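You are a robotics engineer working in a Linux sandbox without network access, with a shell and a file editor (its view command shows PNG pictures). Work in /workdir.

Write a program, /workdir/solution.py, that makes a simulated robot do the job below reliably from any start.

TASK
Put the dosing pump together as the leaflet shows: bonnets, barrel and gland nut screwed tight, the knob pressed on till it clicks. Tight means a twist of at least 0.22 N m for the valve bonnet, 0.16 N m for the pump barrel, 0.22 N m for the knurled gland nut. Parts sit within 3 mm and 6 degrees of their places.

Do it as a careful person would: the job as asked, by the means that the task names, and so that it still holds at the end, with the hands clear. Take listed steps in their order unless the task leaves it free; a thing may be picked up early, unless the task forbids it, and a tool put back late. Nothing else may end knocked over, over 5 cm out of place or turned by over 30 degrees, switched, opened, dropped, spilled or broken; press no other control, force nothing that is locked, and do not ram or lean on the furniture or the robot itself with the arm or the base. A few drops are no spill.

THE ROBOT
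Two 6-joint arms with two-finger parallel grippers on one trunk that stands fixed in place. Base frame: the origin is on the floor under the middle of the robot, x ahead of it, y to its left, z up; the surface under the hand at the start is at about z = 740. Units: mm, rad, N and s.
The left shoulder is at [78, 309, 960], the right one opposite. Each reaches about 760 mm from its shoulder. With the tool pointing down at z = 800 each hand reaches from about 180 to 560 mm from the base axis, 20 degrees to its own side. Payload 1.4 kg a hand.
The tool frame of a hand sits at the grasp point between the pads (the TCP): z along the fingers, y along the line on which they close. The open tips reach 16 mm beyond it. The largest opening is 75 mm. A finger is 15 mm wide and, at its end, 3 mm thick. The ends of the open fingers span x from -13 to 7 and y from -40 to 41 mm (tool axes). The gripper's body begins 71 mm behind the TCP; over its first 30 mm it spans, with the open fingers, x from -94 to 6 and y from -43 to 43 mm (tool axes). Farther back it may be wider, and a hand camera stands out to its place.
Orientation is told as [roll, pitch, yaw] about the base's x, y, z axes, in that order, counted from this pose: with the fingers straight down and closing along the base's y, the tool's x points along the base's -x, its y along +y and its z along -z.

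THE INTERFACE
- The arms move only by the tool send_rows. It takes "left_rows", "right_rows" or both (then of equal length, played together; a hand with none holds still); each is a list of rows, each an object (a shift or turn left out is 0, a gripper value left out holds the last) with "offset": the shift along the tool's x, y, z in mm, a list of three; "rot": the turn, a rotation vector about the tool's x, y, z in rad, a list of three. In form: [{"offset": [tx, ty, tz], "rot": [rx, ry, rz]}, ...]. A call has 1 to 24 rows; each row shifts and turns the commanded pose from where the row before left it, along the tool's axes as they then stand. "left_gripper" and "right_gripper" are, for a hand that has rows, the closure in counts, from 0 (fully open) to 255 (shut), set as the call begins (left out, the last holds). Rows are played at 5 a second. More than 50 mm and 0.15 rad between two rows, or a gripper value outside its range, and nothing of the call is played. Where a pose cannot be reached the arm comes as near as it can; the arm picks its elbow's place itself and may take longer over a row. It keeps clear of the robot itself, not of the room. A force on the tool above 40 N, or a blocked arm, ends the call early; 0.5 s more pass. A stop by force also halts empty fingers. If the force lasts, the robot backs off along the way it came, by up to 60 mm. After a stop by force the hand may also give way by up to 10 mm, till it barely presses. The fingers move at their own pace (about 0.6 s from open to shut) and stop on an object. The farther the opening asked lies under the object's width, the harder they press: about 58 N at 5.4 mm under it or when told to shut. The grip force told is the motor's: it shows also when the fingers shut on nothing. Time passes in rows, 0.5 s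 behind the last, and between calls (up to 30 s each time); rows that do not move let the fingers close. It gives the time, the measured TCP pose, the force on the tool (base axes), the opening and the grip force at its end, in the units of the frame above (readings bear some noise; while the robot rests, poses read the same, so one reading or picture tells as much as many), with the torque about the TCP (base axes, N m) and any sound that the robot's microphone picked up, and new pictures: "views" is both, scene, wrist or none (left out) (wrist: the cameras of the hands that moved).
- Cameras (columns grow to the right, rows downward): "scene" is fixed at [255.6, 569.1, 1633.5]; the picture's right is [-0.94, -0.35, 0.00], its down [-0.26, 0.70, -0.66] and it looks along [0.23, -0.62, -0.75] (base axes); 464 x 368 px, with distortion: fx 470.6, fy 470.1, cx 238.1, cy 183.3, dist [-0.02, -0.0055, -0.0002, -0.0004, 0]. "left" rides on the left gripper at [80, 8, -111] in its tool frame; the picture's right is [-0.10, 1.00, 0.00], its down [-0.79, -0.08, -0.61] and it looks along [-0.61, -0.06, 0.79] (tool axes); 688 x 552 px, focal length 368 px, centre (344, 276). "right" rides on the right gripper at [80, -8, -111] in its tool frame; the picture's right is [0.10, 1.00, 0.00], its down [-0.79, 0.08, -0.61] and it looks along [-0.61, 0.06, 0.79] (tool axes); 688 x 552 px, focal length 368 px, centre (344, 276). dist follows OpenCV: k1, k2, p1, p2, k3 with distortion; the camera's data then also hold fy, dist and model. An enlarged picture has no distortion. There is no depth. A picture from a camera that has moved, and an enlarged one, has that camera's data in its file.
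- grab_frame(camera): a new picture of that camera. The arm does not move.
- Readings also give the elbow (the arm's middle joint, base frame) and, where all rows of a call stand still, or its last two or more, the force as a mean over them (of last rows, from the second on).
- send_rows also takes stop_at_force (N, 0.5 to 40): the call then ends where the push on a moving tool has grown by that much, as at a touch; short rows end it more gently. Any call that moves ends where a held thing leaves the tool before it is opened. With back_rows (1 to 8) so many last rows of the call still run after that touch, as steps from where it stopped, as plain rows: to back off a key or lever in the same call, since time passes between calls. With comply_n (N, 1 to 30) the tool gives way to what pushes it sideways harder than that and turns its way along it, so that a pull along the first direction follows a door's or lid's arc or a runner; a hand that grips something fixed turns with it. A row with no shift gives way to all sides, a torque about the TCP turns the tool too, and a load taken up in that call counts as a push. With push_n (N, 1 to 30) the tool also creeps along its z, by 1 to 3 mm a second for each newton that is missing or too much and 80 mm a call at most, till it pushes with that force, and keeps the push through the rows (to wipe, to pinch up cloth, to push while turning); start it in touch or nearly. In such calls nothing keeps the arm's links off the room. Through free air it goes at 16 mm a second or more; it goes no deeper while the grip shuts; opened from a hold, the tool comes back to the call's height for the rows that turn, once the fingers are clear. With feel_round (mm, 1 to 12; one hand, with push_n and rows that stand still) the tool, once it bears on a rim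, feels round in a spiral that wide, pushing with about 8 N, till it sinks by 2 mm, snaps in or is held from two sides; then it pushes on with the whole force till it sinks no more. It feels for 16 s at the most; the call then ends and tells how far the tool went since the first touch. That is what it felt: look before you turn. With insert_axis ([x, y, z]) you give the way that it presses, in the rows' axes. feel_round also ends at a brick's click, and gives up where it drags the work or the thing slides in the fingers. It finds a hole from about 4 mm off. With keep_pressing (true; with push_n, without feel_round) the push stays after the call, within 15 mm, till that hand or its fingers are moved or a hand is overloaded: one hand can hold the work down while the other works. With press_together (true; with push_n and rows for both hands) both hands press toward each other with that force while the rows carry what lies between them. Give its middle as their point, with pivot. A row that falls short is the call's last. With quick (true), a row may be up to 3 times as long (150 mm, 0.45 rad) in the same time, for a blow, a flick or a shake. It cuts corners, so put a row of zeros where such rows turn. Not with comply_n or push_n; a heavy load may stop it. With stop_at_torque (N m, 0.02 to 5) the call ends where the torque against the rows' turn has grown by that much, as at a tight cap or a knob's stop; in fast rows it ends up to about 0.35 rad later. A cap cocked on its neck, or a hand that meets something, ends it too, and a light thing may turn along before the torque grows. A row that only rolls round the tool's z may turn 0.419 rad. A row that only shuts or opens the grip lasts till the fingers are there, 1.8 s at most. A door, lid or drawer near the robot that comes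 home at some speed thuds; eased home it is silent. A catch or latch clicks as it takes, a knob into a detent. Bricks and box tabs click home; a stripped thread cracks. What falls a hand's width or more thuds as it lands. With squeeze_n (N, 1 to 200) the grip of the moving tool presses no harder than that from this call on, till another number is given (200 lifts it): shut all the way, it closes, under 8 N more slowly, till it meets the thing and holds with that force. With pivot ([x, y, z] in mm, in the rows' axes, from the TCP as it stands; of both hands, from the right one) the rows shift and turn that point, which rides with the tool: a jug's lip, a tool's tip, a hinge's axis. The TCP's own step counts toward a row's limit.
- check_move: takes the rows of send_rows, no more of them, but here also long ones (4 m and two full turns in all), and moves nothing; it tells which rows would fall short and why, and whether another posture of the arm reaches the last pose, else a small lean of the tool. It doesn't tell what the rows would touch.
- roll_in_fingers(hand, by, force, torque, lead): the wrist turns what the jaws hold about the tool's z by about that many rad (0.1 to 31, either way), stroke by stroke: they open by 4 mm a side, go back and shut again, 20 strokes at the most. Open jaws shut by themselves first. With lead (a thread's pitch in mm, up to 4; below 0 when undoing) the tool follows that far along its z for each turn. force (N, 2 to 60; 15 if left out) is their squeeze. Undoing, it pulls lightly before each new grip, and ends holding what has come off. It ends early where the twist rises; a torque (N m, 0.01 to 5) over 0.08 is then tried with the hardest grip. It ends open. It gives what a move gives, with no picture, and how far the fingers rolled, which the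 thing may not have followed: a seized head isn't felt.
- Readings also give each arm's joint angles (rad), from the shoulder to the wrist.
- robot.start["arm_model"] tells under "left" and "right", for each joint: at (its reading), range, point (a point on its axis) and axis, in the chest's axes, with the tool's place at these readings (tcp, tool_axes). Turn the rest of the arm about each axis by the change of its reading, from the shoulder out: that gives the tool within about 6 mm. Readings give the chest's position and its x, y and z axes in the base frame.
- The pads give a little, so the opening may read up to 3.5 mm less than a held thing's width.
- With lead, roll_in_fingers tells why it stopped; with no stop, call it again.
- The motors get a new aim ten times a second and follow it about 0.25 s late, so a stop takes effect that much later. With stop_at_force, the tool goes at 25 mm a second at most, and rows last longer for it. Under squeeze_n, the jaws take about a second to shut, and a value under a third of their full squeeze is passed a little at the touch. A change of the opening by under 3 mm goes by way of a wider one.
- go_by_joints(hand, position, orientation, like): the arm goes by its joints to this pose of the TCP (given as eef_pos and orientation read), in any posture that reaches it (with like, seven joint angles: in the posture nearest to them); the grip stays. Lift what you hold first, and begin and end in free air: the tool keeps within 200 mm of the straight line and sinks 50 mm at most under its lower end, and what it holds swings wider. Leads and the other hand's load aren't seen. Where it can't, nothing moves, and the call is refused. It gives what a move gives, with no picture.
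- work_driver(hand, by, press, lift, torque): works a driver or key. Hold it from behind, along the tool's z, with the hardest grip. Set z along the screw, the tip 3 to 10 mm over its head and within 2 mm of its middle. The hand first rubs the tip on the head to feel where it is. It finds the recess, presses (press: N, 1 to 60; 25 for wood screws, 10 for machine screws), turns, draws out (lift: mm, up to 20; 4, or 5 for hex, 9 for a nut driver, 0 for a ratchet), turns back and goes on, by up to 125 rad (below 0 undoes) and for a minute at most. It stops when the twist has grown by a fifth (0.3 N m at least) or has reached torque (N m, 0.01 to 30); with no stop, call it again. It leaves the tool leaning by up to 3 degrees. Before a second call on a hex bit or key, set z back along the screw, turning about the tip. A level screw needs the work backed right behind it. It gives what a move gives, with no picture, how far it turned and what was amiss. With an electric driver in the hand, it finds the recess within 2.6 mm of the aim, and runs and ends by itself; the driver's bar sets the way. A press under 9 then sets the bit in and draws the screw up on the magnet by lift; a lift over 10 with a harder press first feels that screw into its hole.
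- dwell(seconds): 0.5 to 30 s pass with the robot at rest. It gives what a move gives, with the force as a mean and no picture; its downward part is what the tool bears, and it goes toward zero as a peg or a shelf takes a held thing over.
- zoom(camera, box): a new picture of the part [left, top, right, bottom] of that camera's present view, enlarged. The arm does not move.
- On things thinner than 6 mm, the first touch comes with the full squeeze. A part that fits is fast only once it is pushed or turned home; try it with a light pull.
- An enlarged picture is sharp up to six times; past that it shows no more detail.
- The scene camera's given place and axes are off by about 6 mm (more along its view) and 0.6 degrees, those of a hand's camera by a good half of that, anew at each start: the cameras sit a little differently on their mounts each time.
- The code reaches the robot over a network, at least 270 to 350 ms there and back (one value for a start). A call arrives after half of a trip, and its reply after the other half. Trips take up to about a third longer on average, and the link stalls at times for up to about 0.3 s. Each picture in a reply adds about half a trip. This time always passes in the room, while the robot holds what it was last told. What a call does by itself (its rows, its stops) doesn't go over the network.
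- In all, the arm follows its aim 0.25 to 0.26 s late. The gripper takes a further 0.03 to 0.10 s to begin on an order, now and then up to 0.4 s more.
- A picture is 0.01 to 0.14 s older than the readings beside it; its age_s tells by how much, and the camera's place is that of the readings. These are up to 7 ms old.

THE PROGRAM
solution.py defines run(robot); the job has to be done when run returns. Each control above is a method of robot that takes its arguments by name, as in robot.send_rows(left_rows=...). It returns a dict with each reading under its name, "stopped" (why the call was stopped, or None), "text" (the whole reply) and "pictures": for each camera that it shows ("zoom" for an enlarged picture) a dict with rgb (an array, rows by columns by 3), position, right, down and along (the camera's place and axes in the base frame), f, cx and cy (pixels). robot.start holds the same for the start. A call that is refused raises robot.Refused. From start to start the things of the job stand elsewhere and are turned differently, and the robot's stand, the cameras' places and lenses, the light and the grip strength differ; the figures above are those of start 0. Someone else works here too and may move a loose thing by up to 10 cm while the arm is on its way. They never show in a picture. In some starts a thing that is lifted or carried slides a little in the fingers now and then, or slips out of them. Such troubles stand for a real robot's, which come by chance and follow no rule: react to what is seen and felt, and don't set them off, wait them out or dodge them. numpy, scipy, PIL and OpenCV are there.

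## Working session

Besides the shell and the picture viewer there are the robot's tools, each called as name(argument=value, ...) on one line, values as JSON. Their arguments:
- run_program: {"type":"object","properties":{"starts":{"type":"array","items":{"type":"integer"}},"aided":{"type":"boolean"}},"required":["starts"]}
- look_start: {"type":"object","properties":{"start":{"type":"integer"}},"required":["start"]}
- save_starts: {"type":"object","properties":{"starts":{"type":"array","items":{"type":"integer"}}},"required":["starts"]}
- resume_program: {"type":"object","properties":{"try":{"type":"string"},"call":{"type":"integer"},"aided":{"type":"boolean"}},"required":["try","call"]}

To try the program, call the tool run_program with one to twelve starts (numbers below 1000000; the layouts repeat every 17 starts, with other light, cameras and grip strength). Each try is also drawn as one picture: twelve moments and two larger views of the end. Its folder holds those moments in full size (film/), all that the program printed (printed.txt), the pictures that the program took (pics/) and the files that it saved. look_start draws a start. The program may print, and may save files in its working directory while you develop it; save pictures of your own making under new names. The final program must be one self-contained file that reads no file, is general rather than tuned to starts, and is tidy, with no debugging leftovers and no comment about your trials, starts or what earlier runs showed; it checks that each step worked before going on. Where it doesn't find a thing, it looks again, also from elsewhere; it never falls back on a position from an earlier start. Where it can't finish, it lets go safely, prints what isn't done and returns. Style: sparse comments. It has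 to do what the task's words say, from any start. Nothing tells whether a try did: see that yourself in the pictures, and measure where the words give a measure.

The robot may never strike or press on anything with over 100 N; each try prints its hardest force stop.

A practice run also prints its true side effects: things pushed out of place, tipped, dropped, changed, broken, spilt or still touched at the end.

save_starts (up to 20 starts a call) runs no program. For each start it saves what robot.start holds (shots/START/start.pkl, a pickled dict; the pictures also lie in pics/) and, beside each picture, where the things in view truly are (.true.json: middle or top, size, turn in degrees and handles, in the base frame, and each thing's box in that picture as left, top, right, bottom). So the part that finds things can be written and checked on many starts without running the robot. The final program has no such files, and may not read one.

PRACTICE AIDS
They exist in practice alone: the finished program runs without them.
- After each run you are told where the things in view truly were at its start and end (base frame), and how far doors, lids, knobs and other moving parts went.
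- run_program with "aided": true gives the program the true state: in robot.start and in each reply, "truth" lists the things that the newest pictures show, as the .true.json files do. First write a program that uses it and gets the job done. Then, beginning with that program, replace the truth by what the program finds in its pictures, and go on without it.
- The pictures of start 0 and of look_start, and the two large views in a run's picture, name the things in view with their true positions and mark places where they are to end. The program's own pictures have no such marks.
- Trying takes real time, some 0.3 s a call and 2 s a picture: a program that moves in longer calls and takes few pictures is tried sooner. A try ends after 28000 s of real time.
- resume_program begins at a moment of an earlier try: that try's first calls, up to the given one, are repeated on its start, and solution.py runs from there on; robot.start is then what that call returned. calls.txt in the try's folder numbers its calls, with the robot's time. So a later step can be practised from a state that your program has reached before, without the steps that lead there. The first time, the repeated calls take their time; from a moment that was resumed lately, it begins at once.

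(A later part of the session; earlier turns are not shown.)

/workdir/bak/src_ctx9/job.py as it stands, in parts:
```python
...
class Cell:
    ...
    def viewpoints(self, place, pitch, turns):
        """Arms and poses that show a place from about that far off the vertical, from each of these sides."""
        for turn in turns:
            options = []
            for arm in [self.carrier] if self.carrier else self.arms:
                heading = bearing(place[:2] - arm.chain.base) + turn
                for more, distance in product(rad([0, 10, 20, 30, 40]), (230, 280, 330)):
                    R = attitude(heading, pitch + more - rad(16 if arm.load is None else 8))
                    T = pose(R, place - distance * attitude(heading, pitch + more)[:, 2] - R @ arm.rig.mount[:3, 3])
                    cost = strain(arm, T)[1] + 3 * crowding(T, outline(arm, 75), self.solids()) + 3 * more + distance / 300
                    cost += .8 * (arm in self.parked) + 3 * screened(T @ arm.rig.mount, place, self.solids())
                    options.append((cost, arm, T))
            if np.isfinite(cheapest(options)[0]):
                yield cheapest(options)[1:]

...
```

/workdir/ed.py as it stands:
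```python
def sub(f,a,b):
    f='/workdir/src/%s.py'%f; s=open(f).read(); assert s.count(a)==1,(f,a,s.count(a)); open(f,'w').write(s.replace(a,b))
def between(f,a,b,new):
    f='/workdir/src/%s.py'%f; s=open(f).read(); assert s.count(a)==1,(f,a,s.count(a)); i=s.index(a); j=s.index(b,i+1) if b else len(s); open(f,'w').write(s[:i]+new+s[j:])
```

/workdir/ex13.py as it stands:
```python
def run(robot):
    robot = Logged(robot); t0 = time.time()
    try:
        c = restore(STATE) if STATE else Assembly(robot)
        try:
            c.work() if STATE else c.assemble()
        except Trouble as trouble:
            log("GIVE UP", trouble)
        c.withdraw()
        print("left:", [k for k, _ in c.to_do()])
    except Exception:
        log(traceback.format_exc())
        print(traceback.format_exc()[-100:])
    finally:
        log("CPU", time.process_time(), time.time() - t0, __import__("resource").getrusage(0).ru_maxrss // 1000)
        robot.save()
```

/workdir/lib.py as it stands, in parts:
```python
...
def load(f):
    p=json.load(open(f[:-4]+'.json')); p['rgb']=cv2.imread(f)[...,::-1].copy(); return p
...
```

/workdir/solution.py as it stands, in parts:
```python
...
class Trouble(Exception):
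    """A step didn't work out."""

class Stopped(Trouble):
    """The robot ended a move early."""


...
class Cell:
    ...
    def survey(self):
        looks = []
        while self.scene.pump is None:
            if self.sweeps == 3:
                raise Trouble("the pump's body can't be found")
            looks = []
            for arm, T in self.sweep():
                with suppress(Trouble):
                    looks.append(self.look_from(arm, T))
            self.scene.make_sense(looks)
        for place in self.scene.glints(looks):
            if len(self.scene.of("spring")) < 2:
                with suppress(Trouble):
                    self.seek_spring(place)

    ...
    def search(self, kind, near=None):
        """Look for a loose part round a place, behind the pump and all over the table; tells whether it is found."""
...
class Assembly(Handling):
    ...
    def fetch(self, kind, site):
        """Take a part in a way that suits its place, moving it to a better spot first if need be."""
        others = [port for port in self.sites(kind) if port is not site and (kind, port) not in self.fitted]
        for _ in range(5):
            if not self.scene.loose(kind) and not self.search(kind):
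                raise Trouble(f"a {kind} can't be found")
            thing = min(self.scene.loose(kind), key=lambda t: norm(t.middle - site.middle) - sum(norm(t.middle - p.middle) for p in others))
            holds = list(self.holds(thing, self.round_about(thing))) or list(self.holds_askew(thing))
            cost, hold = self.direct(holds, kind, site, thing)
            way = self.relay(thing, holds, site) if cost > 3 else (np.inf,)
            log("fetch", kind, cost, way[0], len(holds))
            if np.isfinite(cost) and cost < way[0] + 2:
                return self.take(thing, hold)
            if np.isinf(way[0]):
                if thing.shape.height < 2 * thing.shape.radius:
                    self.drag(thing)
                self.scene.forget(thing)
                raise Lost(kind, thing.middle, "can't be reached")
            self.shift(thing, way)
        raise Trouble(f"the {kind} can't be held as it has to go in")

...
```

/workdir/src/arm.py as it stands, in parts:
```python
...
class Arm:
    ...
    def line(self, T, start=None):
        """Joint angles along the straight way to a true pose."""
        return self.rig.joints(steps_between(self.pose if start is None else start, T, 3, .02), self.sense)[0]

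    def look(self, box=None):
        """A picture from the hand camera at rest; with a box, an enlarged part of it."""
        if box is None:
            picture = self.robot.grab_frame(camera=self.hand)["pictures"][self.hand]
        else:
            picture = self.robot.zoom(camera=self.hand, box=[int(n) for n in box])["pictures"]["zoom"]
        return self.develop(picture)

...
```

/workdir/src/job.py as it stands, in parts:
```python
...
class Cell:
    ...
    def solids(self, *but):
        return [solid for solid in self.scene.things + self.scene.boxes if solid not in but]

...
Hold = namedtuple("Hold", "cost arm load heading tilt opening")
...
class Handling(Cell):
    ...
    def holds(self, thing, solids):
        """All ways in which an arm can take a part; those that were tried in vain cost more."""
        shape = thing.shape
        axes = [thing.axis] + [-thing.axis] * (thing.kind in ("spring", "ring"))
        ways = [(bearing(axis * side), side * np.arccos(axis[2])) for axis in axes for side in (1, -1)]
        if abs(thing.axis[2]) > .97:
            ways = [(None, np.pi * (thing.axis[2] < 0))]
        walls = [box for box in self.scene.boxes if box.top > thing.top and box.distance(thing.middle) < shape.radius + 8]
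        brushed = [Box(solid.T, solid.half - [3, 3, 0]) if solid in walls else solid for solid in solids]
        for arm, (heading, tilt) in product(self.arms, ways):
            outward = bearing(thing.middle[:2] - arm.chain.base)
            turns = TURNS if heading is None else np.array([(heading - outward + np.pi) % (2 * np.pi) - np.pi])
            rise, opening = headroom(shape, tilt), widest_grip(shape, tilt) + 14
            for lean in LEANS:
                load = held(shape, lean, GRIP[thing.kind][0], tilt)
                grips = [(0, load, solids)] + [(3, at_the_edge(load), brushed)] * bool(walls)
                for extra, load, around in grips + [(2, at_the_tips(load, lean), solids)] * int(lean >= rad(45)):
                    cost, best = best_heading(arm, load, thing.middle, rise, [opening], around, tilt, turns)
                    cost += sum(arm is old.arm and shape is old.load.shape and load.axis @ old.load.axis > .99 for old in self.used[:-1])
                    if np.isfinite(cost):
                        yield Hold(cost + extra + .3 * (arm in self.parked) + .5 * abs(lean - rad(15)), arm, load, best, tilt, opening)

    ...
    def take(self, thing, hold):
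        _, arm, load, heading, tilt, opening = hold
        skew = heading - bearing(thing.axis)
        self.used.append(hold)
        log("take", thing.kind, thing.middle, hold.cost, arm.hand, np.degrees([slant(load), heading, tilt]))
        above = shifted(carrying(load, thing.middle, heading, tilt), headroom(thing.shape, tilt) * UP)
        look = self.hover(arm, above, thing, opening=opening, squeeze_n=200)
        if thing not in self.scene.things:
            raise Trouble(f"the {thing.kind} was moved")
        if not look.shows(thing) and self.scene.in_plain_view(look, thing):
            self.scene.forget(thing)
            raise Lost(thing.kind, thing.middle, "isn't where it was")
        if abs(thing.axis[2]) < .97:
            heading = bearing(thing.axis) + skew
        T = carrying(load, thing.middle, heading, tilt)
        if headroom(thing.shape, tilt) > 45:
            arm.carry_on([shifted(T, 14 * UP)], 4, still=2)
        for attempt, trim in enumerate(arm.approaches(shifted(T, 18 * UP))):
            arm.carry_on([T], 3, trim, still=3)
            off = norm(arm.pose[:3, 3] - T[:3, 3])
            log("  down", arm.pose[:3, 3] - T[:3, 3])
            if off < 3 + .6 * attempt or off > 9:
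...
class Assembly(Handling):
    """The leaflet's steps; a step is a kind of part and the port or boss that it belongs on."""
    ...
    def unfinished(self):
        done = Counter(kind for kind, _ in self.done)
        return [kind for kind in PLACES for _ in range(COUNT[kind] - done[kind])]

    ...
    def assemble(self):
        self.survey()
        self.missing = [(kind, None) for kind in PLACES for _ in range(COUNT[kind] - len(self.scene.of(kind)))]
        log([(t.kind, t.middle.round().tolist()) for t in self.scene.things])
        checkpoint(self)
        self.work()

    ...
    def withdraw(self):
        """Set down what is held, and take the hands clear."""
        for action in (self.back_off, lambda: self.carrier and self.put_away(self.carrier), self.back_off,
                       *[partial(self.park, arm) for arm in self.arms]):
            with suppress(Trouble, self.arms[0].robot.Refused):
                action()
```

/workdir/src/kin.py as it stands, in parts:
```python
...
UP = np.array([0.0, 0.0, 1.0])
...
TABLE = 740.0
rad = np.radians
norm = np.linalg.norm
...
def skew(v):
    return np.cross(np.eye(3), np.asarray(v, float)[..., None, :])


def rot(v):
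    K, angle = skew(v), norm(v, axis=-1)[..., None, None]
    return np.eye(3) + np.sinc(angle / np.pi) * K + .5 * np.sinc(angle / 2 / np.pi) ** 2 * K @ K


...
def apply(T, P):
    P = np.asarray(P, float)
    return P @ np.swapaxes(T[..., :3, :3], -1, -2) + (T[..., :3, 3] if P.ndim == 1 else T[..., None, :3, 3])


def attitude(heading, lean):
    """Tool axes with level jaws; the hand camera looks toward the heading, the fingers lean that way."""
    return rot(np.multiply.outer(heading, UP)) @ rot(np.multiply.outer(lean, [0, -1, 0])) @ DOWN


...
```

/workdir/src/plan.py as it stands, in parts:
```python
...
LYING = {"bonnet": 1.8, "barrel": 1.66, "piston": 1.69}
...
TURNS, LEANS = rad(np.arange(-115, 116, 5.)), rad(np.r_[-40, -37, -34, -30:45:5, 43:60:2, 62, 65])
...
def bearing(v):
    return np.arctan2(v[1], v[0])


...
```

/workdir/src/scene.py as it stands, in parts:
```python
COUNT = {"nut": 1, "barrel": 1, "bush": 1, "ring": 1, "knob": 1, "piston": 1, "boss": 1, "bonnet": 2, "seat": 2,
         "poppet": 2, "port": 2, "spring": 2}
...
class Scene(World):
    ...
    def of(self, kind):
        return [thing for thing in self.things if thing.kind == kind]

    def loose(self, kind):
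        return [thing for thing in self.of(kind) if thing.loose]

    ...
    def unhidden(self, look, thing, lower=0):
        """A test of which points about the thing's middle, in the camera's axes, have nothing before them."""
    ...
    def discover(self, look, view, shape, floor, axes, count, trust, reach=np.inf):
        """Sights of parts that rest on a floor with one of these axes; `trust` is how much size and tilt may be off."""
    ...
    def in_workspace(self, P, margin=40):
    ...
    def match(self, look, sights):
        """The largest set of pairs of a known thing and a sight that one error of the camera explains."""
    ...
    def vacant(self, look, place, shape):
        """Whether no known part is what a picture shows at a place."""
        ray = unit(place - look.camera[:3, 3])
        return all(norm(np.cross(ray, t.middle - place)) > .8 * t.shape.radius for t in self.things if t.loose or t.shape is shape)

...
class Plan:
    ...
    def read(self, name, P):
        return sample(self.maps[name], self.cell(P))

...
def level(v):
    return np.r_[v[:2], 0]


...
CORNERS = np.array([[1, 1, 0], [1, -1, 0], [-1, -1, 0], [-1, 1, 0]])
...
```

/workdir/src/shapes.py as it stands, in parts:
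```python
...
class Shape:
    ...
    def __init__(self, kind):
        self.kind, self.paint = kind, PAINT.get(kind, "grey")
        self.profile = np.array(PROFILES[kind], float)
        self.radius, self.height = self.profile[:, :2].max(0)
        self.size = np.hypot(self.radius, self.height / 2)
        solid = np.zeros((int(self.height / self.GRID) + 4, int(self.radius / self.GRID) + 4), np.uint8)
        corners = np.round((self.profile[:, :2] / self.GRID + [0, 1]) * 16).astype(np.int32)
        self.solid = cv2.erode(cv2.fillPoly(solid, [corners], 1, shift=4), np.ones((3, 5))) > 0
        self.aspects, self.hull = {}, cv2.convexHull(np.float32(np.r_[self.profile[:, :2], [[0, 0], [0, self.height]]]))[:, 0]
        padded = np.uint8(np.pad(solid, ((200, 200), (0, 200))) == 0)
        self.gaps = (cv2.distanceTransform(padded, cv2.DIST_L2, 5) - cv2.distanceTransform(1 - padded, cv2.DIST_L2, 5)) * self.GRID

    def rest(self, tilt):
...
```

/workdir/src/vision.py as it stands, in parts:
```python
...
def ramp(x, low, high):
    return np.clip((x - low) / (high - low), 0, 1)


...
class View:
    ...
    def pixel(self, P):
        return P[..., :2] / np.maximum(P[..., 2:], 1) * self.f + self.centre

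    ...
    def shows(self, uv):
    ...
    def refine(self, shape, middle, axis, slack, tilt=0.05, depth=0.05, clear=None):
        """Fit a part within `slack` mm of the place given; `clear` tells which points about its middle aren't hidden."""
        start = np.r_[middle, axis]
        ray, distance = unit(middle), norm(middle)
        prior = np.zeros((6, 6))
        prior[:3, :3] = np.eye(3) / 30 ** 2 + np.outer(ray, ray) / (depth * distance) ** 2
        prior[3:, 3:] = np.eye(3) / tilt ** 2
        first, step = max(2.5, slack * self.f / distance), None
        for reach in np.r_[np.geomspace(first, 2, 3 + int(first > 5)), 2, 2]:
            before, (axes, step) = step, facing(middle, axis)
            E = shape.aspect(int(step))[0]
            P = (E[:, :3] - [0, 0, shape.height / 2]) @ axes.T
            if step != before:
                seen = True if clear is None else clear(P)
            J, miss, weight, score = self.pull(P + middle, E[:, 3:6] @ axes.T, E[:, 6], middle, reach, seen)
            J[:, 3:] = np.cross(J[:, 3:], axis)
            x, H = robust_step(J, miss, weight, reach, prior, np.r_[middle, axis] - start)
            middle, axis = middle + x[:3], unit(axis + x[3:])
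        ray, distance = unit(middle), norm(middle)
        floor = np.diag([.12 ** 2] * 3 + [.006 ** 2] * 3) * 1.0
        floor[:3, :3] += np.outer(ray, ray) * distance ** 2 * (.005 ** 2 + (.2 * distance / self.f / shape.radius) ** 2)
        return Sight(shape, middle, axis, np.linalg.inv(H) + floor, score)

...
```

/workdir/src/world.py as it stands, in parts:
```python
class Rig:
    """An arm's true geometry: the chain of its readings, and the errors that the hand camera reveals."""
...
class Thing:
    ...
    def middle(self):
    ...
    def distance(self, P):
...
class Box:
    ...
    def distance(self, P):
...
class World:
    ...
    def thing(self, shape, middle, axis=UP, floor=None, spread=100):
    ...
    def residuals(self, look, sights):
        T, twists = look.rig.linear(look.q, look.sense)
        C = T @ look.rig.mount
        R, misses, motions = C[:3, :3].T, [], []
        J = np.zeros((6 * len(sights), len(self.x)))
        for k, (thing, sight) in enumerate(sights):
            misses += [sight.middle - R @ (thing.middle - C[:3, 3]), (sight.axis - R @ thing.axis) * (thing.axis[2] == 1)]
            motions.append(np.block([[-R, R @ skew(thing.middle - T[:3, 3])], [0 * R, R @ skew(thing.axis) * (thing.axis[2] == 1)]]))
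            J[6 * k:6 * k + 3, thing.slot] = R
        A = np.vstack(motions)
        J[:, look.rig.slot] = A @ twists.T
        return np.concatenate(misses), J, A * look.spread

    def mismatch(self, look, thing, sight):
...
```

```bash
cd /workdir && cat > e11.py <<'E'
from ed import *
sub('job','''        if abs(thing.axis[2]) < .97:
            heading = bearing(thing.axis) + skew''','''        if abs(np.sin(tilt)) > .2:
            heading = bearing(thing.axis) + skew''')
E
python e11.py
cat > src/head.py <<'E'
"""Assemble the dosing pump: seats, poppets, springs, bonnets, seal ring, barrel, piston, bush, gland nut and knob.

The hand cameras find the parts by their round outlines. The same pictures reveal how the soft arms differ from their
readings, so every move is aimed by what was last seen. Units are mm, rad and N, in the base frame.
"""
E
cat > src/tail.py <<'E'


def run(robot):
    job = Assembly(robot)
    try:
        job.assemble()
    except Exception as trouble:
        print(f"Giving up: {trouble}.")
    job.withdraw()
    print("Not done: " + ", ".join(job.unfinished()) + "." if job.unfinished() else "The pump is assembled.")
E
cat > mk.py <<'E'
import re,ast,sys
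src=''.join(open(f'/workdir/src/{m}.py').read() for m in 'head kin shapes vision coil world scene arm plan job tail'.split())
src=''.join(l for l in src.splitlines(True) if not re.match(r'\s*(log|checkpoint)\(',l))
tree=ast.parse(src)
out=sys.argv[1] if len(sys.argv)>1 else '/workdir/final.py'
open(out,'w').write(src)
import builtins
names=[n for n in ast.walk(tree) if isinstance(n,ast.Name)]
loaded={n.id for n in names if isinstance(n.ctx,ast.Load)}
attrs={n.attr for n in ast.walk(tree) if isinstance(n,ast.Attribute) and isinstance(n.ctx,ast.Load)}
stored={n.id for n in names if isinstance(n.ctx,ast.Store)}|{a.arg for a in ast.walk(tree) if isinstance(a,ast.arg)}
defs={n.name for n in ast.walk(tree) if isinstance(n,(ast.FunctionDef,ast.ClassDef))}
imps={(a.asname or a.name) for n in ast.walk(tree) if isinstance(n,(ast.Import,ast.ImportFrom)) for a in n.names}
exc={n.name for n in ast.walk(tree) if isinstance(n,ast.ExceptHandler)}
print('undefined',loaded-stored-defs-imps-exc-set(dir(builtins)))
print('unused defs',{d for d in defs|imps if d not in loaded|attrs})
print('unused globals',{n.id for s in tree.body if isinstance(s,ast.Assign) for n in ast.walk(s) if isinstance(n,ast.Name) and isinstance(n.ctx,ast.Store)}-loaded)
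print('unused attrs',{n.attr for n in ast.walk(tree) if isinstance(n,ast.Attribute) and isinstance(n.ctx,ast.Store)}-attrs)
for f in ast.walk(tree):
    if isinstance(f,ast.FunctionDef):
        ns=[n for n in ast.walk(f) if isinstance(n,ast.Name)]
        u=({n.id for n in ns if isinstance(n.ctx,ast.Store)}|{a.arg for a in f.args.args})-{n.id for n in ns if isinstance(n.ctx,ast.Load)}-{'_','self'}
        if u: print('unused in',f.name,u)
L=src.splitlines(); print(len(L),'lines; >130:',sum(len(l)>130 for l in L),'max',max(map(len,L)))
E
python mk.py; awk 'length>130 {print FILENAME":"FNR": "length}' final.py | wc -l; python -c "import black" 2>&1 | tail -1
```

```text
undefined set()
unused defs {'run'}
unused globals set()
unused attrs {'azimuth'}
2383 lines; >130: 19 max 141
19
ModuleNotFoundError: No module named 'black'
```

```bash
cd /workdir && for f in src/{kin,shapes,vision,coil,world,scene,arm,plan,job}.py; do awk -v f=$f 'length>128 && $0 !~ /^ *log\(/ {print f":"FNR": "$0}' $f; done; grep -n "azimuth" src/*.py
```

```text
src/shapes.py:12:     "bush": [(6.4, 1.9, .5, 0), (8.3, 0, .3, 0), (14, 0, 0, 0), (15.8, 1.6, .5, 1), (15.9, 6.9, 0, 0), (18.95, 6.9, 1, 1), (19, 14.95, 1, 0),
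src/shapes.py:50:         self.gaps = (cv2.distanceTransform(padded, cv2.DIST_L2, 5) - cv2.distanceTransform(1 - padded, cv2.DIST_L2, 5)) * self.GRID
src/shapes.py:61:         axes = [rot(heading * UP) @ [np.sin(tilt), 0, np.cos(tilt)] for tilt in tilts if .5 < tilt < 2.6 for heading in headings]
src/world.py:7:     SPREAD = np.r_[rad([1.5, 1.5, 1.5, 2.5, 2.5, 2.5]), rad([.01, 1.5, 1.5, 2.5, 4, .01]), rad([.12] * 6), [8, 8, 6], rad([.3] * 3)]
src/world.py:139:             motions.append(np.block([[-R, R @ skew(thing.middle - T[:3, 3])], [0 * R, R @ skew(thing.axis) * (thing.axis[2] == 1)]]))
src/scene.py:213:             if thing.floor == TABLE and apart and len(self.of(thing.kind)) < COUNT[thing.kind] and self.in_workspace(thing.middle):
src/scene.py:227:             if spare > .1 and thing.loose and not look.sights and self.mismatch(look, thing, sight) > 30 and look.spread is Rig.WOBBLE:
src/scene.py:236:         return 60 < middle[2] < 400 and np.mean(look.view.shows(look.view.pixel(P)) & self.unhidden(look, thing)(P - middle)) > .9
src/scene.py:249:                 found += [(doubt - s.score, apply(C, s.middle)) for s in self.discover(look, view, shape, floor, axes, 3, .04, 480)]
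src/scene.py:253:             if cost < -.72 and self.vacant(look, place, shape) and all(norm(np.cross(ray, p - place)) > .8 * shape.size for p in places):
src/scene.py:260:         return all(norm(np.cross(ray, t.middle - place)) > .8 * t.shape.radius for t in self.things if t.loose or t.shape is shape)
src/scene.py:277:             self.screws = np.r_[apply(self.tray, CORNERS * [98, 57, 0] + 6 * UP), apply(self.pump, CORNERS * [123, 38, 0] + 11 * UP)]
src/scene.py:299:                 if all(thing.distance(ray).min() > 3 for thing in self.things) and all(norm(ray - s, axis=1).min() > 7 for s in self.screws):
src/arm.py:49:         self.clicked |= any(line.startswith("heard") and ("snap" in line or "click" in line) for line in reply.get("text", "").split("\n"))
src/plan.py:7: TIPPING = {"seat": .25, "spring": .3, "ring": .5, "bush": .4, "bonnet": .3, "barrel": .28, "nut": .4, "piston": .14, "knob": .35}
src/plan.py:92:     cost += ramp(abs(q[..., 4] - np.pi / 2), .3, 1.3) + sum(5 * ramp(norm(q - barred, axis=-1), .4, .1) for barred in arm.barred)
src/plan.py:174:         wanted = np.min([np.full(len(T), 16)] + [min(gaps[k], 16) - 1.5 + .15 * norm(T[:, :3, 3] - T[k, :3, 3], axis=1) for k in (0, -1)], 0)
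src/job.py:66:             R, rays = attitude(heading, pitch + more - rad(16 if arm.load is None else 8)), attitude(heading, pitch + more)[..., 2]
src/job.py:298:         return self.solids(*[t for t in self.scene.things if t is thing or not t.loose and norm(level(t.middle - thing.middle)) < 10])
src/job.py:318:                     cost += sum(arm is old.arm and shape is old.load.shape and load.axis @ old.load.axis > .99 for old in self.used[:-1])
src/job.py:320:                         yield Hold(cost + extra + .3 * (arm in self.parked) + .5 * abs(lean - rad(15)), arm, load, best, tilt, opening)
src/job.py:357:             ways += [(0, side * LYING.get(shape.kind, np.pi / 2), TURNS[[k]]) for k in (23, 17, 29, 10, 36, 2, 44) for side in (1, -1)]
src/job.py:581:             thing = min(self.scene.loose(kind), key=lambda t: norm(t.middle - site.middle) - sum(norm(t.middle - p.middle) for p in others))
src/kin.py:73:        self.azimuth = np.arctan2(out[1], out[0])
```

```bash
cd /workdir && cat > e12.py <<'E'
from ed import *
sub('kin','''        self.azimuth = np.arctan2(out[1], out[0])
''','')
sub('shapes','''(15.9, 6.9, 0, 0), (18.95, 6.9, 1, 1), (19, 14.95, 1, 0),
             (6.4, 14.95, 1, 0)],''','''(15.9, 6.9, 0, 0),
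             (18.95, 6.9, 1, 1), (19, 14.95, 1, 0), (6.4, 14.95, 1, 0)],''')
sub('shapes','''        padded = np.uint8(np.pad(solid, ((200, 200), (0, 200))) == 0)
        self.gaps = (cv2.distanceTransform(padded, cv2.DIST_L2, 5) - cv2.distanceTransform(1 - padded, cv2.DIST_L2, 5)) * self.GRID
''','''        air = np.uint8(np.pad(solid, ((200, 200), (0, 200))) == 0)
        self.gaps = (cv2.distanceTransform(air, cv2.DIST_L2, 5) - cv2.distanceTransform(1 - air, cv2.DIST_L2, 5)) * self.GRID
''')
sub('shapes','''        axes = [rot(heading * UP) @ [np.sin(tilt), 0, np.cos(tilt)] for tilt in tilts if .5 < tilt < 2.6 for heading in headings]
''','''        axes = [rot(heading * UP) @ [np.sin(tilt), 0, np.cos(tilt)]
                for tilt in tilts if .5 < tilt < 2.6 for heading in headings]
''')
sub('world','''rad([.01, 1.5, 1.5, 2.5, 4, .01]), rad([.12] * 6), [8, 8, 6], rad([.3] * 3)]''','''rad([.01, 1.5, 1.5, 2.5, 4, .01]), rad([.12] * 6),
                   [8, 8, 6], rad([.3] * 3)]''')
sub('world','''            misses += [sight.middle - R @ (thing.middle - C[:3, 3]), (sight.axis - R @ thing.axis) * (thing.axis[2] == 1)]
            motions.append(np.block([[-R, R @ skew(thing.middle - T[:3, 3])], [0 * R, R @ skew(thing.axis) * (thing.axis[2] == 1)]]))
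''','''            upright = thing.axis[2] == 1
            misses += [sight.middle - R @ (thing.middle - C[:3, 3]), (sight.axis - R @ thing.axis) * upright]
            motions.append(np.block([[-R, R @ skew(thing.middle - T[:3, 3])], [0 * R, R @ skew(thing.axis) * upright]]))
''')
sub('scene','''            if thing.floor == TABLE and apart and len(self.of(thing.kind)) < COUNT[thing.kind] and self.in_workspace(thing.middle):
''','''            wanted = len(self.of(thing.kind)) < COUNT[thing.kind]
            if thing.floor == TABLE and apart and wanted and self.in_workspace(thing.middle):
''')
sub('scene','''            if spare > .1 and thing.loose and not look.sights and self.mismatch(look, thing, sight) > 30 and look.spread is Rig.WOBBLE:
''','''            first = not look.sights and look.spread is Rig.WOBBLE
            if spare > .1 and thing.loose and first and self.mismatch(look, thing, sight) > 30:
''')
sub('scene','''        return 60 < middle[2] < 400 and np.mean(look.view.shows(look.view.pixel(P)) & self.unhidden(look, thing)(P - middle)) > .9
''','''        shown = look.view.shows(look.view.pixel(P))
        return 60 < middle[2] < 400 and np.mean(shown & self.unhidden(look, thing)(P - middle)) > .9
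''')
sub('scene','''                found += [(doubt - s.score, apply(C, s.middle)) for s in self.discover(look, view, shape, floor, axes, 3, .04, 480)]
''','''                sights = self.discover(look, view, shape, floor, axes, 3, .04, 480)
                found += [(doubt - sight.score, apply(C, sight.middle)) for sight in sights]
''')
sub('scene','''            if cost < -.72 and self.vacant(look, place, shape) and all(norm(np.cross(ray, p - place)) > .8 * shape.size for p in places):
''','''            new = all(norm(np.cross(ray, p - place)) > .8 * shape.size for p in places)
            if cost < -.72 and new and self.vacant(look, place, shape):
''')
sub('scene','''        return all(norm(np.cross(ray, t.middle - place)) > .8 * t.shape.radius for t in self.things if t.loose or t.shape is shape)
''','''        rivals = [thing for thing in self.things if thing.loose or thing.shape is shape]
        return all(norm(np.cross(ray, thing.middle - place)) > .8 * thing.shape.radius for thing in rivals)
''')
sub('scene','''apply(self.tray, CORNERS * [98, 57, 0] + 6 * UP), apply(''','''apply(self.tray, CORNERS * [98, 57, 0] + 6 * UP),
                                apply(''')
sub('scene','''                if all(thing.distance(ray).min() > 3 for thing in self.things) and all(norm(ray - s, axis=1).min() > 7 for s in self.screws):
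''','''                no_screw = all(norm(ray - screw, axis=1).min() > 7 for screw in self.screws)
                if no_screw and all(thing.distance(ray).min() > 3 for thing in self.things):
''')
sub('arm','''        self.clicked |= any(line.startswith("heard") and ("snap" in line or "click" in line) for line in reply.get("text", "").split("\\n"))
''','''        sounds = [line for line in reply.get("text", "").split("\\n") if line.startswith("heard")]
        self.clicked |= any("snap" in sound or "click" in sound for sound in sounds)
''')
sub('plan','''"nut": .4, "piston": .14, "knob": .35}''','''"nut": .4,
           "piston": .14, "knob": .35}''')
sub('plan','''    cost += ramp(abs(q[..., 4] - np.pi / 2), .3, 1.3) + sum(''','''    cost += ramp(abs(q[..., 4] - np.pi / 2), .3, 1.3)
    cost += sum(''')
sub('plan','''        wanted = np.min([np.full(len(T), 16)] + [min(gaps[k], 16) - 1.5 + .15 * norm(T[:, :3, 3] - T[k, :3, 3], axis=1) for k in (0, -1)], 0)
''','''        near_ends = [min(gaps[k], 16) - 1.5 + .15 * norm(T[:, :3, 3] - T[k, :3, 3], axis=1) for k in (0, -1)]
        wanted = np.minimum(np.min(near_ends, 0), 16)
''')
sub('job','''            R, rays = attitude(heading, pitch + more - rad(16 if arm.load is None else 8)), attitude(heading, pitch + more)[..., 2]
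''','''            R = attitude(heading, pitch + more - rad(16 if arm.load is None else 8))
            rays = attitude(heading, pitch + more)[..., 2]
''')
sub('job','''        return self.solids(*[t for t in self.scene.things if t is thing or not t.loose and norm(level(t.middle - thing.middle)) < 10])
''','''        return self.solids(thing, *[t for t in self.scene.things if not t.loose and norm(level(t.middle - thing.middle)) < 10])
''')
sub('job','''                    cost += sum(arm is old.arm and shape is old.load.shape and load.axis @ old.load.axis > .99 for old in self.used[:-1])
                    if np.isfinite(cost):
                        yield Hold(cost + extra + .3 * (arm in self.parked) + .5 * abs(lean - rad(15)), arm, load, best, tilt, opening)
''','''                    cost += sum(arm is old.arm and load.axis @ old.load.axis > .99 for old in tried)
                    cost += extra + .3 * (arm in self.parked) + .5 * abs(lean - rad(15))
                    if np.isfinite(cost):
                        yield Hold(cost, arm, load, best, tilt, opening)
''')
sub('job','''        shape = thing.shape
        axes = [thing.axis] + ''','''        shape, tried = thing.shape, [hold for hold in self.used[:-1] if hold.load.shape is thing.shape]
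        axes = [thing.axis] + ''')
sub('job','''            ways += [(0, side * LYING.get(shape.kind, np.pi / 2), TURNS[[k]]) for k in (23, 17, 29, 10, 36, 2, 44) for side in (1, -1)]
''','''            ways += [(0, side * LYING.get(shape.kind, np.pi / 2), rad([turn]))
                     for turn in (0, -30, 30, -65, 65, -105, 105) for side in (1, -1)]
''')
sub('job','''            thing = min(self.scene.loose(kind), key=lambda t: norm(t.middle - site.middle) - sum(norm(t.middle - p.middle) for p in others))
''','''            thing = min(self.scene.loose(kind),
                        key=lambda t: norm(t.middle - site.middle) - sum(norm(t.middle - port.middle) for port in others))
''')
sub('job','''        skew = heading - bearing(thing.axis)''','''        askew = heading - bearing(thing.axis)''')
sub('job','''bearing(thing.axis) + skew
''','''bearing(thing.axis) + askew
''')
sub('vision','''floor = np.diag([.12 ** 2] * 3 + [.006 ** 2] * 3) * 1.0''','''floor = np.diag([.12 ** 2] * 3 + [.006 ** 2] * 3)''')
E
python e12.py && python -c "
import numpy as np
print(np.arange(-115,116,5.)[[23, 17, 29, 10, 36, 2, 44]])" && python mk.py && grep -n "#" final.py | cut -c1-170
```

```text
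[   0.  -30.   30.  -65.   65. -105.  105.]
undefined set()
unused defs {'run'}
unused globals set()
unused attrs set()
2401 lines; >130: 0 max 128
135:# Outlines of the round parts: radius, height, strength of the rim there, strength of the wall that follows.
502:# Sections of a finger: tool z, near and far tool x, thickness.
610:    # Joint offsets, sag under the hand's weight, gear play, shift of the shoulder, tilt of the camera.
1178:# How far each joint trails its command while it moves, and how much more for each metre of lever that it bears.
1404:# Where the fingertips end above a part's bottom, and the width between the pads there.
1407:# The tilt from which a part still falls back on its bottom, and the tilt with which it lies on its side.
1425:# The hand as the robot sees it when it keeps clear of itself: middles and radii.
1601:# Survey poses: distance and bearing from the shoulder, height, lean, turn of the heading.
2090:# Height of each part's bottom in the finished pump, and the part whose axis it is centred on.
2094:# How far a part still goes down as it is screwed or pressed.
2096:# Screwed parts: where the fingertips end, the width there, the twist asked for.
2098:# The heights above their rest between which these parts go over from the barrel's axis to the rod's.
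```

```bash
cd /workdir && cat > e13.py <<'E'
from ed import *
sub('arm','''class Stopped(Trouble):''','''class Hopeless(Exception):
    """There is no use in trying again."""


class Stopped(Trouble):''')
sub('job','''            if not self.scene.loose(kind) and not self.search(kind):
                raise Trouble(f"a {kind} can't be found")''','''            if not self.scene.loose(kind) and not any(self.search(kind) for _ in range(3)):
                raise Hopeless(f"a {kind} can't be found")''')
sub('job','''raise Trouble("the pump's body can't be found")''','''raise Hopeless("the pump's body can't be found")''')
E
python e13.py && sed -i 's/except Trouble as trouble:/except (Trouble, Hopeless) as trouble:/' ex13.py && python mk.py && cp final.py solution.py && python -m py_compile solution.py && cp -r src bak/src_final1 && cp final.py bak/final1.py && tail -75 solution.py
```

```text
undefined set()
unused defs {'run'}
unused globals set()
unused attrs set()
2405 lines; >130: 0 max 128
                    came, torque = swing(np.array([aim]), still=2)
                    if torque > twist + .17:
                        return came, True
        return came, False

    def audit(self):
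        """After a mishap at the pump, look whether the parts that lie open on it are still in their places."""
        for (kind, site), thing in list(self.fitted.items()):
            if thing is self.stack(site)[-1] and kind not in TRAVEL:
                self.check(kind, site)
        self.unsure = False

    def advance(self, kind, site, regrip):
        """Do a step, from whatever state an earlier try of it has left."""
        if self.carrier and (regrip or self.missing or self.carrier.load.shape.kind != kind):
            self.put_away(self.carrier)
        while self.missing:
            self.search(*self.missing.pop())
        if self.unsure:
            self.audit()
        if (kind, site) not in self.fitted and not self.carrier and len(self.scene.of(kind)) < COUNT[kind]:
            with suppress(Trouble):
                self.check(kind, site)
        if (kind, site) not in self.fitted:
            if ("piston", site) in self.fitted:
                self.sits("piston", site)
            if not self.carrier:
                self.clear_the_way()
                self.fetch(kind, site)
            self.unsure = True
            self.insert(kind, site)
        if kind in THREADS:
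            self.screw(kind, site)
        self.unsure = False
        self.done.add((kind, site))

    def assemble(self):
        self.survey()
        self.missing = [(kind, None) for kind in PLACES for _ in range(COUNT[kind] - len(self.scene.of(kind)))]
        self.work()

    def work(self):
        failures, trouble = Counter(), None
        while self.to_do():
            step = self.to_do()[0]
            try:
                if trouble:
                    self.back_off()
                self.advance(*step, isinstance(trouble, Misheld) or failures[step] % 2 == 0)
                trouble, self.used = None, []
            except (Trouble, self.arms[0].robot.Refused) as mishap:
                trouble = mishap
                failures[step] += 1
                if isinstance(trouble, Lost):
                    self.missing.append((trouble.kind, trouble.place))
                if failures[step] > 9:
                    raise
                print(f"Trying again: {trouble}.")

    def withdraw(self):
        """Set down what is held, and take the hands clear."""
        for action in (self.back_off, lambda: self.carrier and self.put_away(self.carrier), self.back_off,
                       *[partial(self.park, arm) for arm in self.arms]):
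            with suppress(Trouble, self.arms[0].robot.Refused):
                action()


def run(robot):
    job = Assembly(robot)
    try:
        job.assemble()
    except Exception as trouble:
        print(f"Giving up: {trouble}.")
    job.withdraw()
    print("Not done: " + ", ".join(job.unfinished()) + "." if job.unfinished() else "The pump is assembled.")
```

run_program(starts=[101,102,103,104,105])

```text
start 101: the program ran to its end; ended at 2236 s after 610 calls; force stops 0; side effects: none; picture: runs/035_start101/film.png
truly, at the start (base frame, mm): valve seat middle [382.0, 245.0, 748.0], turned -140.0 degrees; poppet middle [622.0, 174.0, 755.0], turned 133.0 degrees; valve spring middle [525.0, 45.0, 756.0], turned 117.0 degrees; valve seat middle [353.0, 167.0, 748.0], turned 25.0 degrees; poppet middle [570.0, 190.0, 755.0], turned -46.0 degrees; valve spring middle [473.0, 499.0, 748.0], turned -117.0 degrees; seal ring middle [370.0, 108.0, 744.0], turned -8.0 degrees; piston middle [690.0, -287.0, 792.0], turned 148.0 degrees; guide bush middle [577.0, 110.0, 748.0], turned 150.0 degrees; valve bonnet middle [687.0, 339.0, 775.0], turned -132.0 degrees; valve bonnet middle [628.0, 239.0, 775.0], turned -22.0 degrees; pump barrel middle [494.0, -246.0, 780.0], turned -54.0 degrees; knurled gland nut middle [331.0, 30.0, 752.0], turned 2.0 degrees; rod knob middle [590.0, -137.0, 751.0], turned 118.0 degrees
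truly, at the end (base frame, mm): piston middle [485.0, 99.0, 854.0], turned -146.0 degrees; guide bush middle [485.0, 100.0, 863.0], turned -166.0 degrees; valve bonnet middle [485.0, 178.0, 818.0], turned -160.0 degrees; valve bonnet middle [485.0, 22.0, 818.0], turned -57.0 degrees; pump barrel middle [485.0, 100.0, 823.0], turned -17.0 degrees; knurled gland nut middle [485.0, 100.0, 863.0], turned 14.0 degrees; rod knob middle [485.0, 99.0, 907.0], turned 174.0 degrees
Trying again: the fingers don't get round the spring.
The pump is assembled.

start 102: the program ran to its end; ended at 1787 s after 553 calls; force stops 0; side effects: none; picture: runs/035_start102/film.png
truly, at the start (base frame, mm): valve seat middle [382.0, 29.0, 748.0], turned -52.0 degrees; poppet middle [442.0, 279.0, 758.0], turned -109.0 degrees; valve spring middle [321.0, 52.0, 748.0], turned 102.0 degrees; valve seat middle [611.0, -128.0, 748.0], turned 37.0 degrees; poppet middle [384.0, 81.0, 755.0], turned 91.0 degrees; valve spring middle [585.0, 90.0, 748.0], turned 163.0 degrees; seal ring middle [583.0, -260.0, 744.0], turned -148.0 degrees; piston middle [366.0, -261.0, 792.0], turned 98.0 degrees; guide bush middle [573.0, -7.0, 748.0], turned 117.0 degrees; valve bonnet middle [342.0, 158.0, 775.0], turned 86.0 degrees; valve bonnet middle [658.0, 173.0, 775.0], turned 162.0 degrees; pump barrel middle [537.0, -167.0, 780.0], turned -19.0 degrees; knurled gland nut middle [416.0, -181.0, 752.0], turned -114.0 degrees; rod knob middle [389.0, -57.0, 751.0], turned 104.0 degrees
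truly, at the end (base frame, mm): poppet middle [486.0, 78.0, 806.0], turned -134.0 degrees; valve spring middle [487.0, 77.0, 822.0], turned 156.0 degrees; seal ring middle [485.0, 0.0, 798.0], turned -132.0 degrees; piston middle [485.0, 0.0, 854.0], turned 125.0 degrees; guide bush middle [485.0, 0.0, 863.0], turned 82.0 degrees; valve bonnet middle [485.0, 78.0, 818.0], turned 78.0 degrees; valve bonnet middle [485.0, -78.0, 818.0], turned 124.0 degrees; pump barrel middle [485.0, 0.0, 823.0], turned 1.0 degrees; knurled gland nut middle [485.0, 0.0, 863.0], turned -108.0 degrees; rod knob middle [484.0, 0.0, 907.0], turned 103.0 degrees
The pump is assembled.

start 103: the program ran to its end; ended at 1636 s after 469 calls; force stops 0; side effects: none; picture: runs/035_start103/film.png
truly, at the start (base frame, mm): valve seat middle [393.0, 61.0, 748.0], turned 171.0 degrees; poppet middle [348.0, 277.0, 755.0], turned -135.0 degrees; valve spring middle [445.0, 248.0, 751.0], turned 83.0 degrees; valve seat middle [301.0, 141.0, 748.0], turned 39.0 degrees; poppet middle [660.0, 126.0, 755.0], turned 126.0 degrees; valve spring middle [376.0, 386.0, 748.0], turned -106.0 degrees; seal ring middle [356.0, -26.0, 744.0], turned -138.0 degrees; piston middle [574.0, -50.0, 792.0], turned 69.0 degrees; guide bush middle [656.0, -216.0, 748.0], turned -131.0 degrees; valve bonnet middle [594.0, 86.0, 775.0], turned 88.0 degrees; valve bonnet middle [361.0, 126.0, 775.0], turned 77.0 degrees; pump barrel middle [451.0, -309.0, 780.0], turned 179.0 degrees; knurled gland nut middle [525.0, -248.0, 752.0], turned -3.0 degrees; rod knob middle [312.0, -178.0, 751.0], turned 23.0 degrees
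truly, at the end (base frame, mm): piston middle [485.0, 51.0, 854.0], turned 83.0 degrees; guide bush middle [485.0, 51.0, 863.0], turned -102.0 degrees; valve bonnet middle [485.0, -28.0, 818.0], turned 85.0 degrees; valve bonnet middle [485.0, 128.0, 818.0], turned 79.0 degrees; pump barrel middle [485.0, 50.0, 823.0], turned -139.0 degrees; knurled gland nut middle [485.0, 50.0, 863.0], turned 18.0 degrees; rod knob middle [484.0, 51.0, 907.0], turned 55.0 degrees
The pump is assembled.

start 104: the program ran to its end; ended at 2318 s after 531 calls; force stops 4, the hardest at 47 N; side effects: pump bonnet1 on the floor; picture: runs/035_start104/film.png
truly, at the start (base frame, mm): valve seat middle [455.0, 15.0, 748.0], turned -21.0 degrees; poppet middle [454.0, 313.0, 755.0], turned -67.0 degrees; valve spring middle [443.0, 357.0, 748.0], turned 119.0 degrees; valve seat middle [384.0, 88.0, 748.0], turned 180.0 degrees; poppet middle [623.0, 455.0, 755.0], turned -175.0 degrees; valve spring middle [411.0, 162.0, 748.0], turned -177.0 degrees; seal ring middle [418.0, -133.0, 744.0], turned 26.0 degrees; piston middle [664.0, -152.0, 792.0], turned 156.0 degrees; guide bush middle [372.0, -7.0, 748.0], turned 168.0 degrees; valve bonnet middle [444.0, 217.0, 775.0], turned 164.0 degrees; valve bonnet middle [680.0, 16.0, 775.0], turned -88.0 degrees; pump barrel middle [601.0, -273.0, 780.0], turned 118.0 degrees; knurled gland nut middle [593.0, -157.0, 752.0], turned 26.0 degrees; rod knob middle [439.0, -61.0, 751.0], turned 4.0 degrees
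truly, at the end (base frame, mm): valve spring middle [537.0, 127.0, 822.0], turned 90.0 degrees; valve seat middle [536.0, 128.0, 796.0], turned -167.0 degrees; poppet middle [536.0, 128.0, 806.0], turned 150.0 degrees; seal ring middle [418.0, -133.0, 744.0], turned 26.0 degrees; piston middle [664.0, -152.0, 792.0], turned 156.0 degrees; guide bush middle [362.0, -13.0, 748.0], turned 167.0 degrees; valve bonnet middle [535.0, -28.0, 818.0], turned 134.0 degrees; pump barrel middle [601.0, -273.0, 780.0], turned 118.0 degrees; knurled gland nut middle [593.0, -157.0, 752.0], turned 26.0 degrees; rod knob middle [439.0, -61.0, 751.0], turned 4.0 degrees
Trying again: the bonnet fell from the fingers.
Trying again: the bonnet isn't where it was.
Trying again: the bonnet fell from the fingers.
Trying again: the bonnet doesn't lift.
Trying again: the bonnet didn't come between the fingers.
Trying again: the bonnet doesn't lift.
Trying again: the bonnet isn't where it was.
Trying again: the bonnet can't be reached.
Trying again: the bonnet can't be reached.
Trying again: the bonnet can't be reached.
Trying again: the bonnet isn't where it was.
Trying again: the bonnet doesn't lift.
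Giving up: the bonnet doesn't lift.
Not done: bonnet, ring, barrel, piston, bush, nut, knob.

start 105: the program ran to its end; ended at 2004 s after 571 calls; force stops 0; side effects: none; picture: runs/035_start105/film.png
truly, at the start (base frame, mm): valve seat middle [467.0, 116.0, 748.0], turned 145.0 degrees; poppet middle [447.0, -117.0, 755.0], turned 103.0 degrees; valve spring middle [293.0, 105.0, 748.0], turned -136.0 degrees; valve seat middle [514.0, 222.0, 748.0], turned 41.0 degrees; poppet middle [325.0, 29.0, 755.0], turned -141.0 degrees; valve spring middle [309.0, 75.0, 747.0], turned 114.0 degrees; seal ring middle [532.0, 157.0, 744.0], turned -14.0 degrees; piston middle [712.0, -46.0, 792.0], turned -100.0 degrees; guide bush middle [681.0, 31.0, 748.0], turned -51.0 degrees; valve bonnet middle [367.0, -148.0, 775.0], turned 60.0 degrees; valve bonnet middle [587.0, 34.0, 775.0], turned 108.0 degrees; pump barrel middle [567.0, -202.0, 780.0], turned -94.0 degrees; knurled gland nut middle [667.0, -291.0, 752.0], turned -151.0 degrees; rod knob middle [310.0, -28.0, 751.0], turned 19.0 degrees; leaflet middle [701.0, 251.0, 873.0], turned -49.0 degrees
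truly, at the end (base frame, mm): piston middle [449.0, 25.0, 854.0], turned -61.0 degrees; guide bush middle [449.0, 26.0, 863.0], turned -62.0 degrees; valve bonnet middle [394.0, 80.0, 818.0], turned 86.0 degrees; valve bonnet middle [504.0, -30.0, 818.0], turned 90.0 degrees; pump barrel middle [449.0, 25.0, 823.0], turned -66.0 degrees; knurled gland nut middle [449.0, 25.0, 863.0], turned -121.0 degrees; rod knob middle [449.0, 25.0, 907.0], turned 38.0 degrees
Trying again: the spring has slid in the fingers.
Trying again: the bonnet was moved.
The pump is assembled.
```

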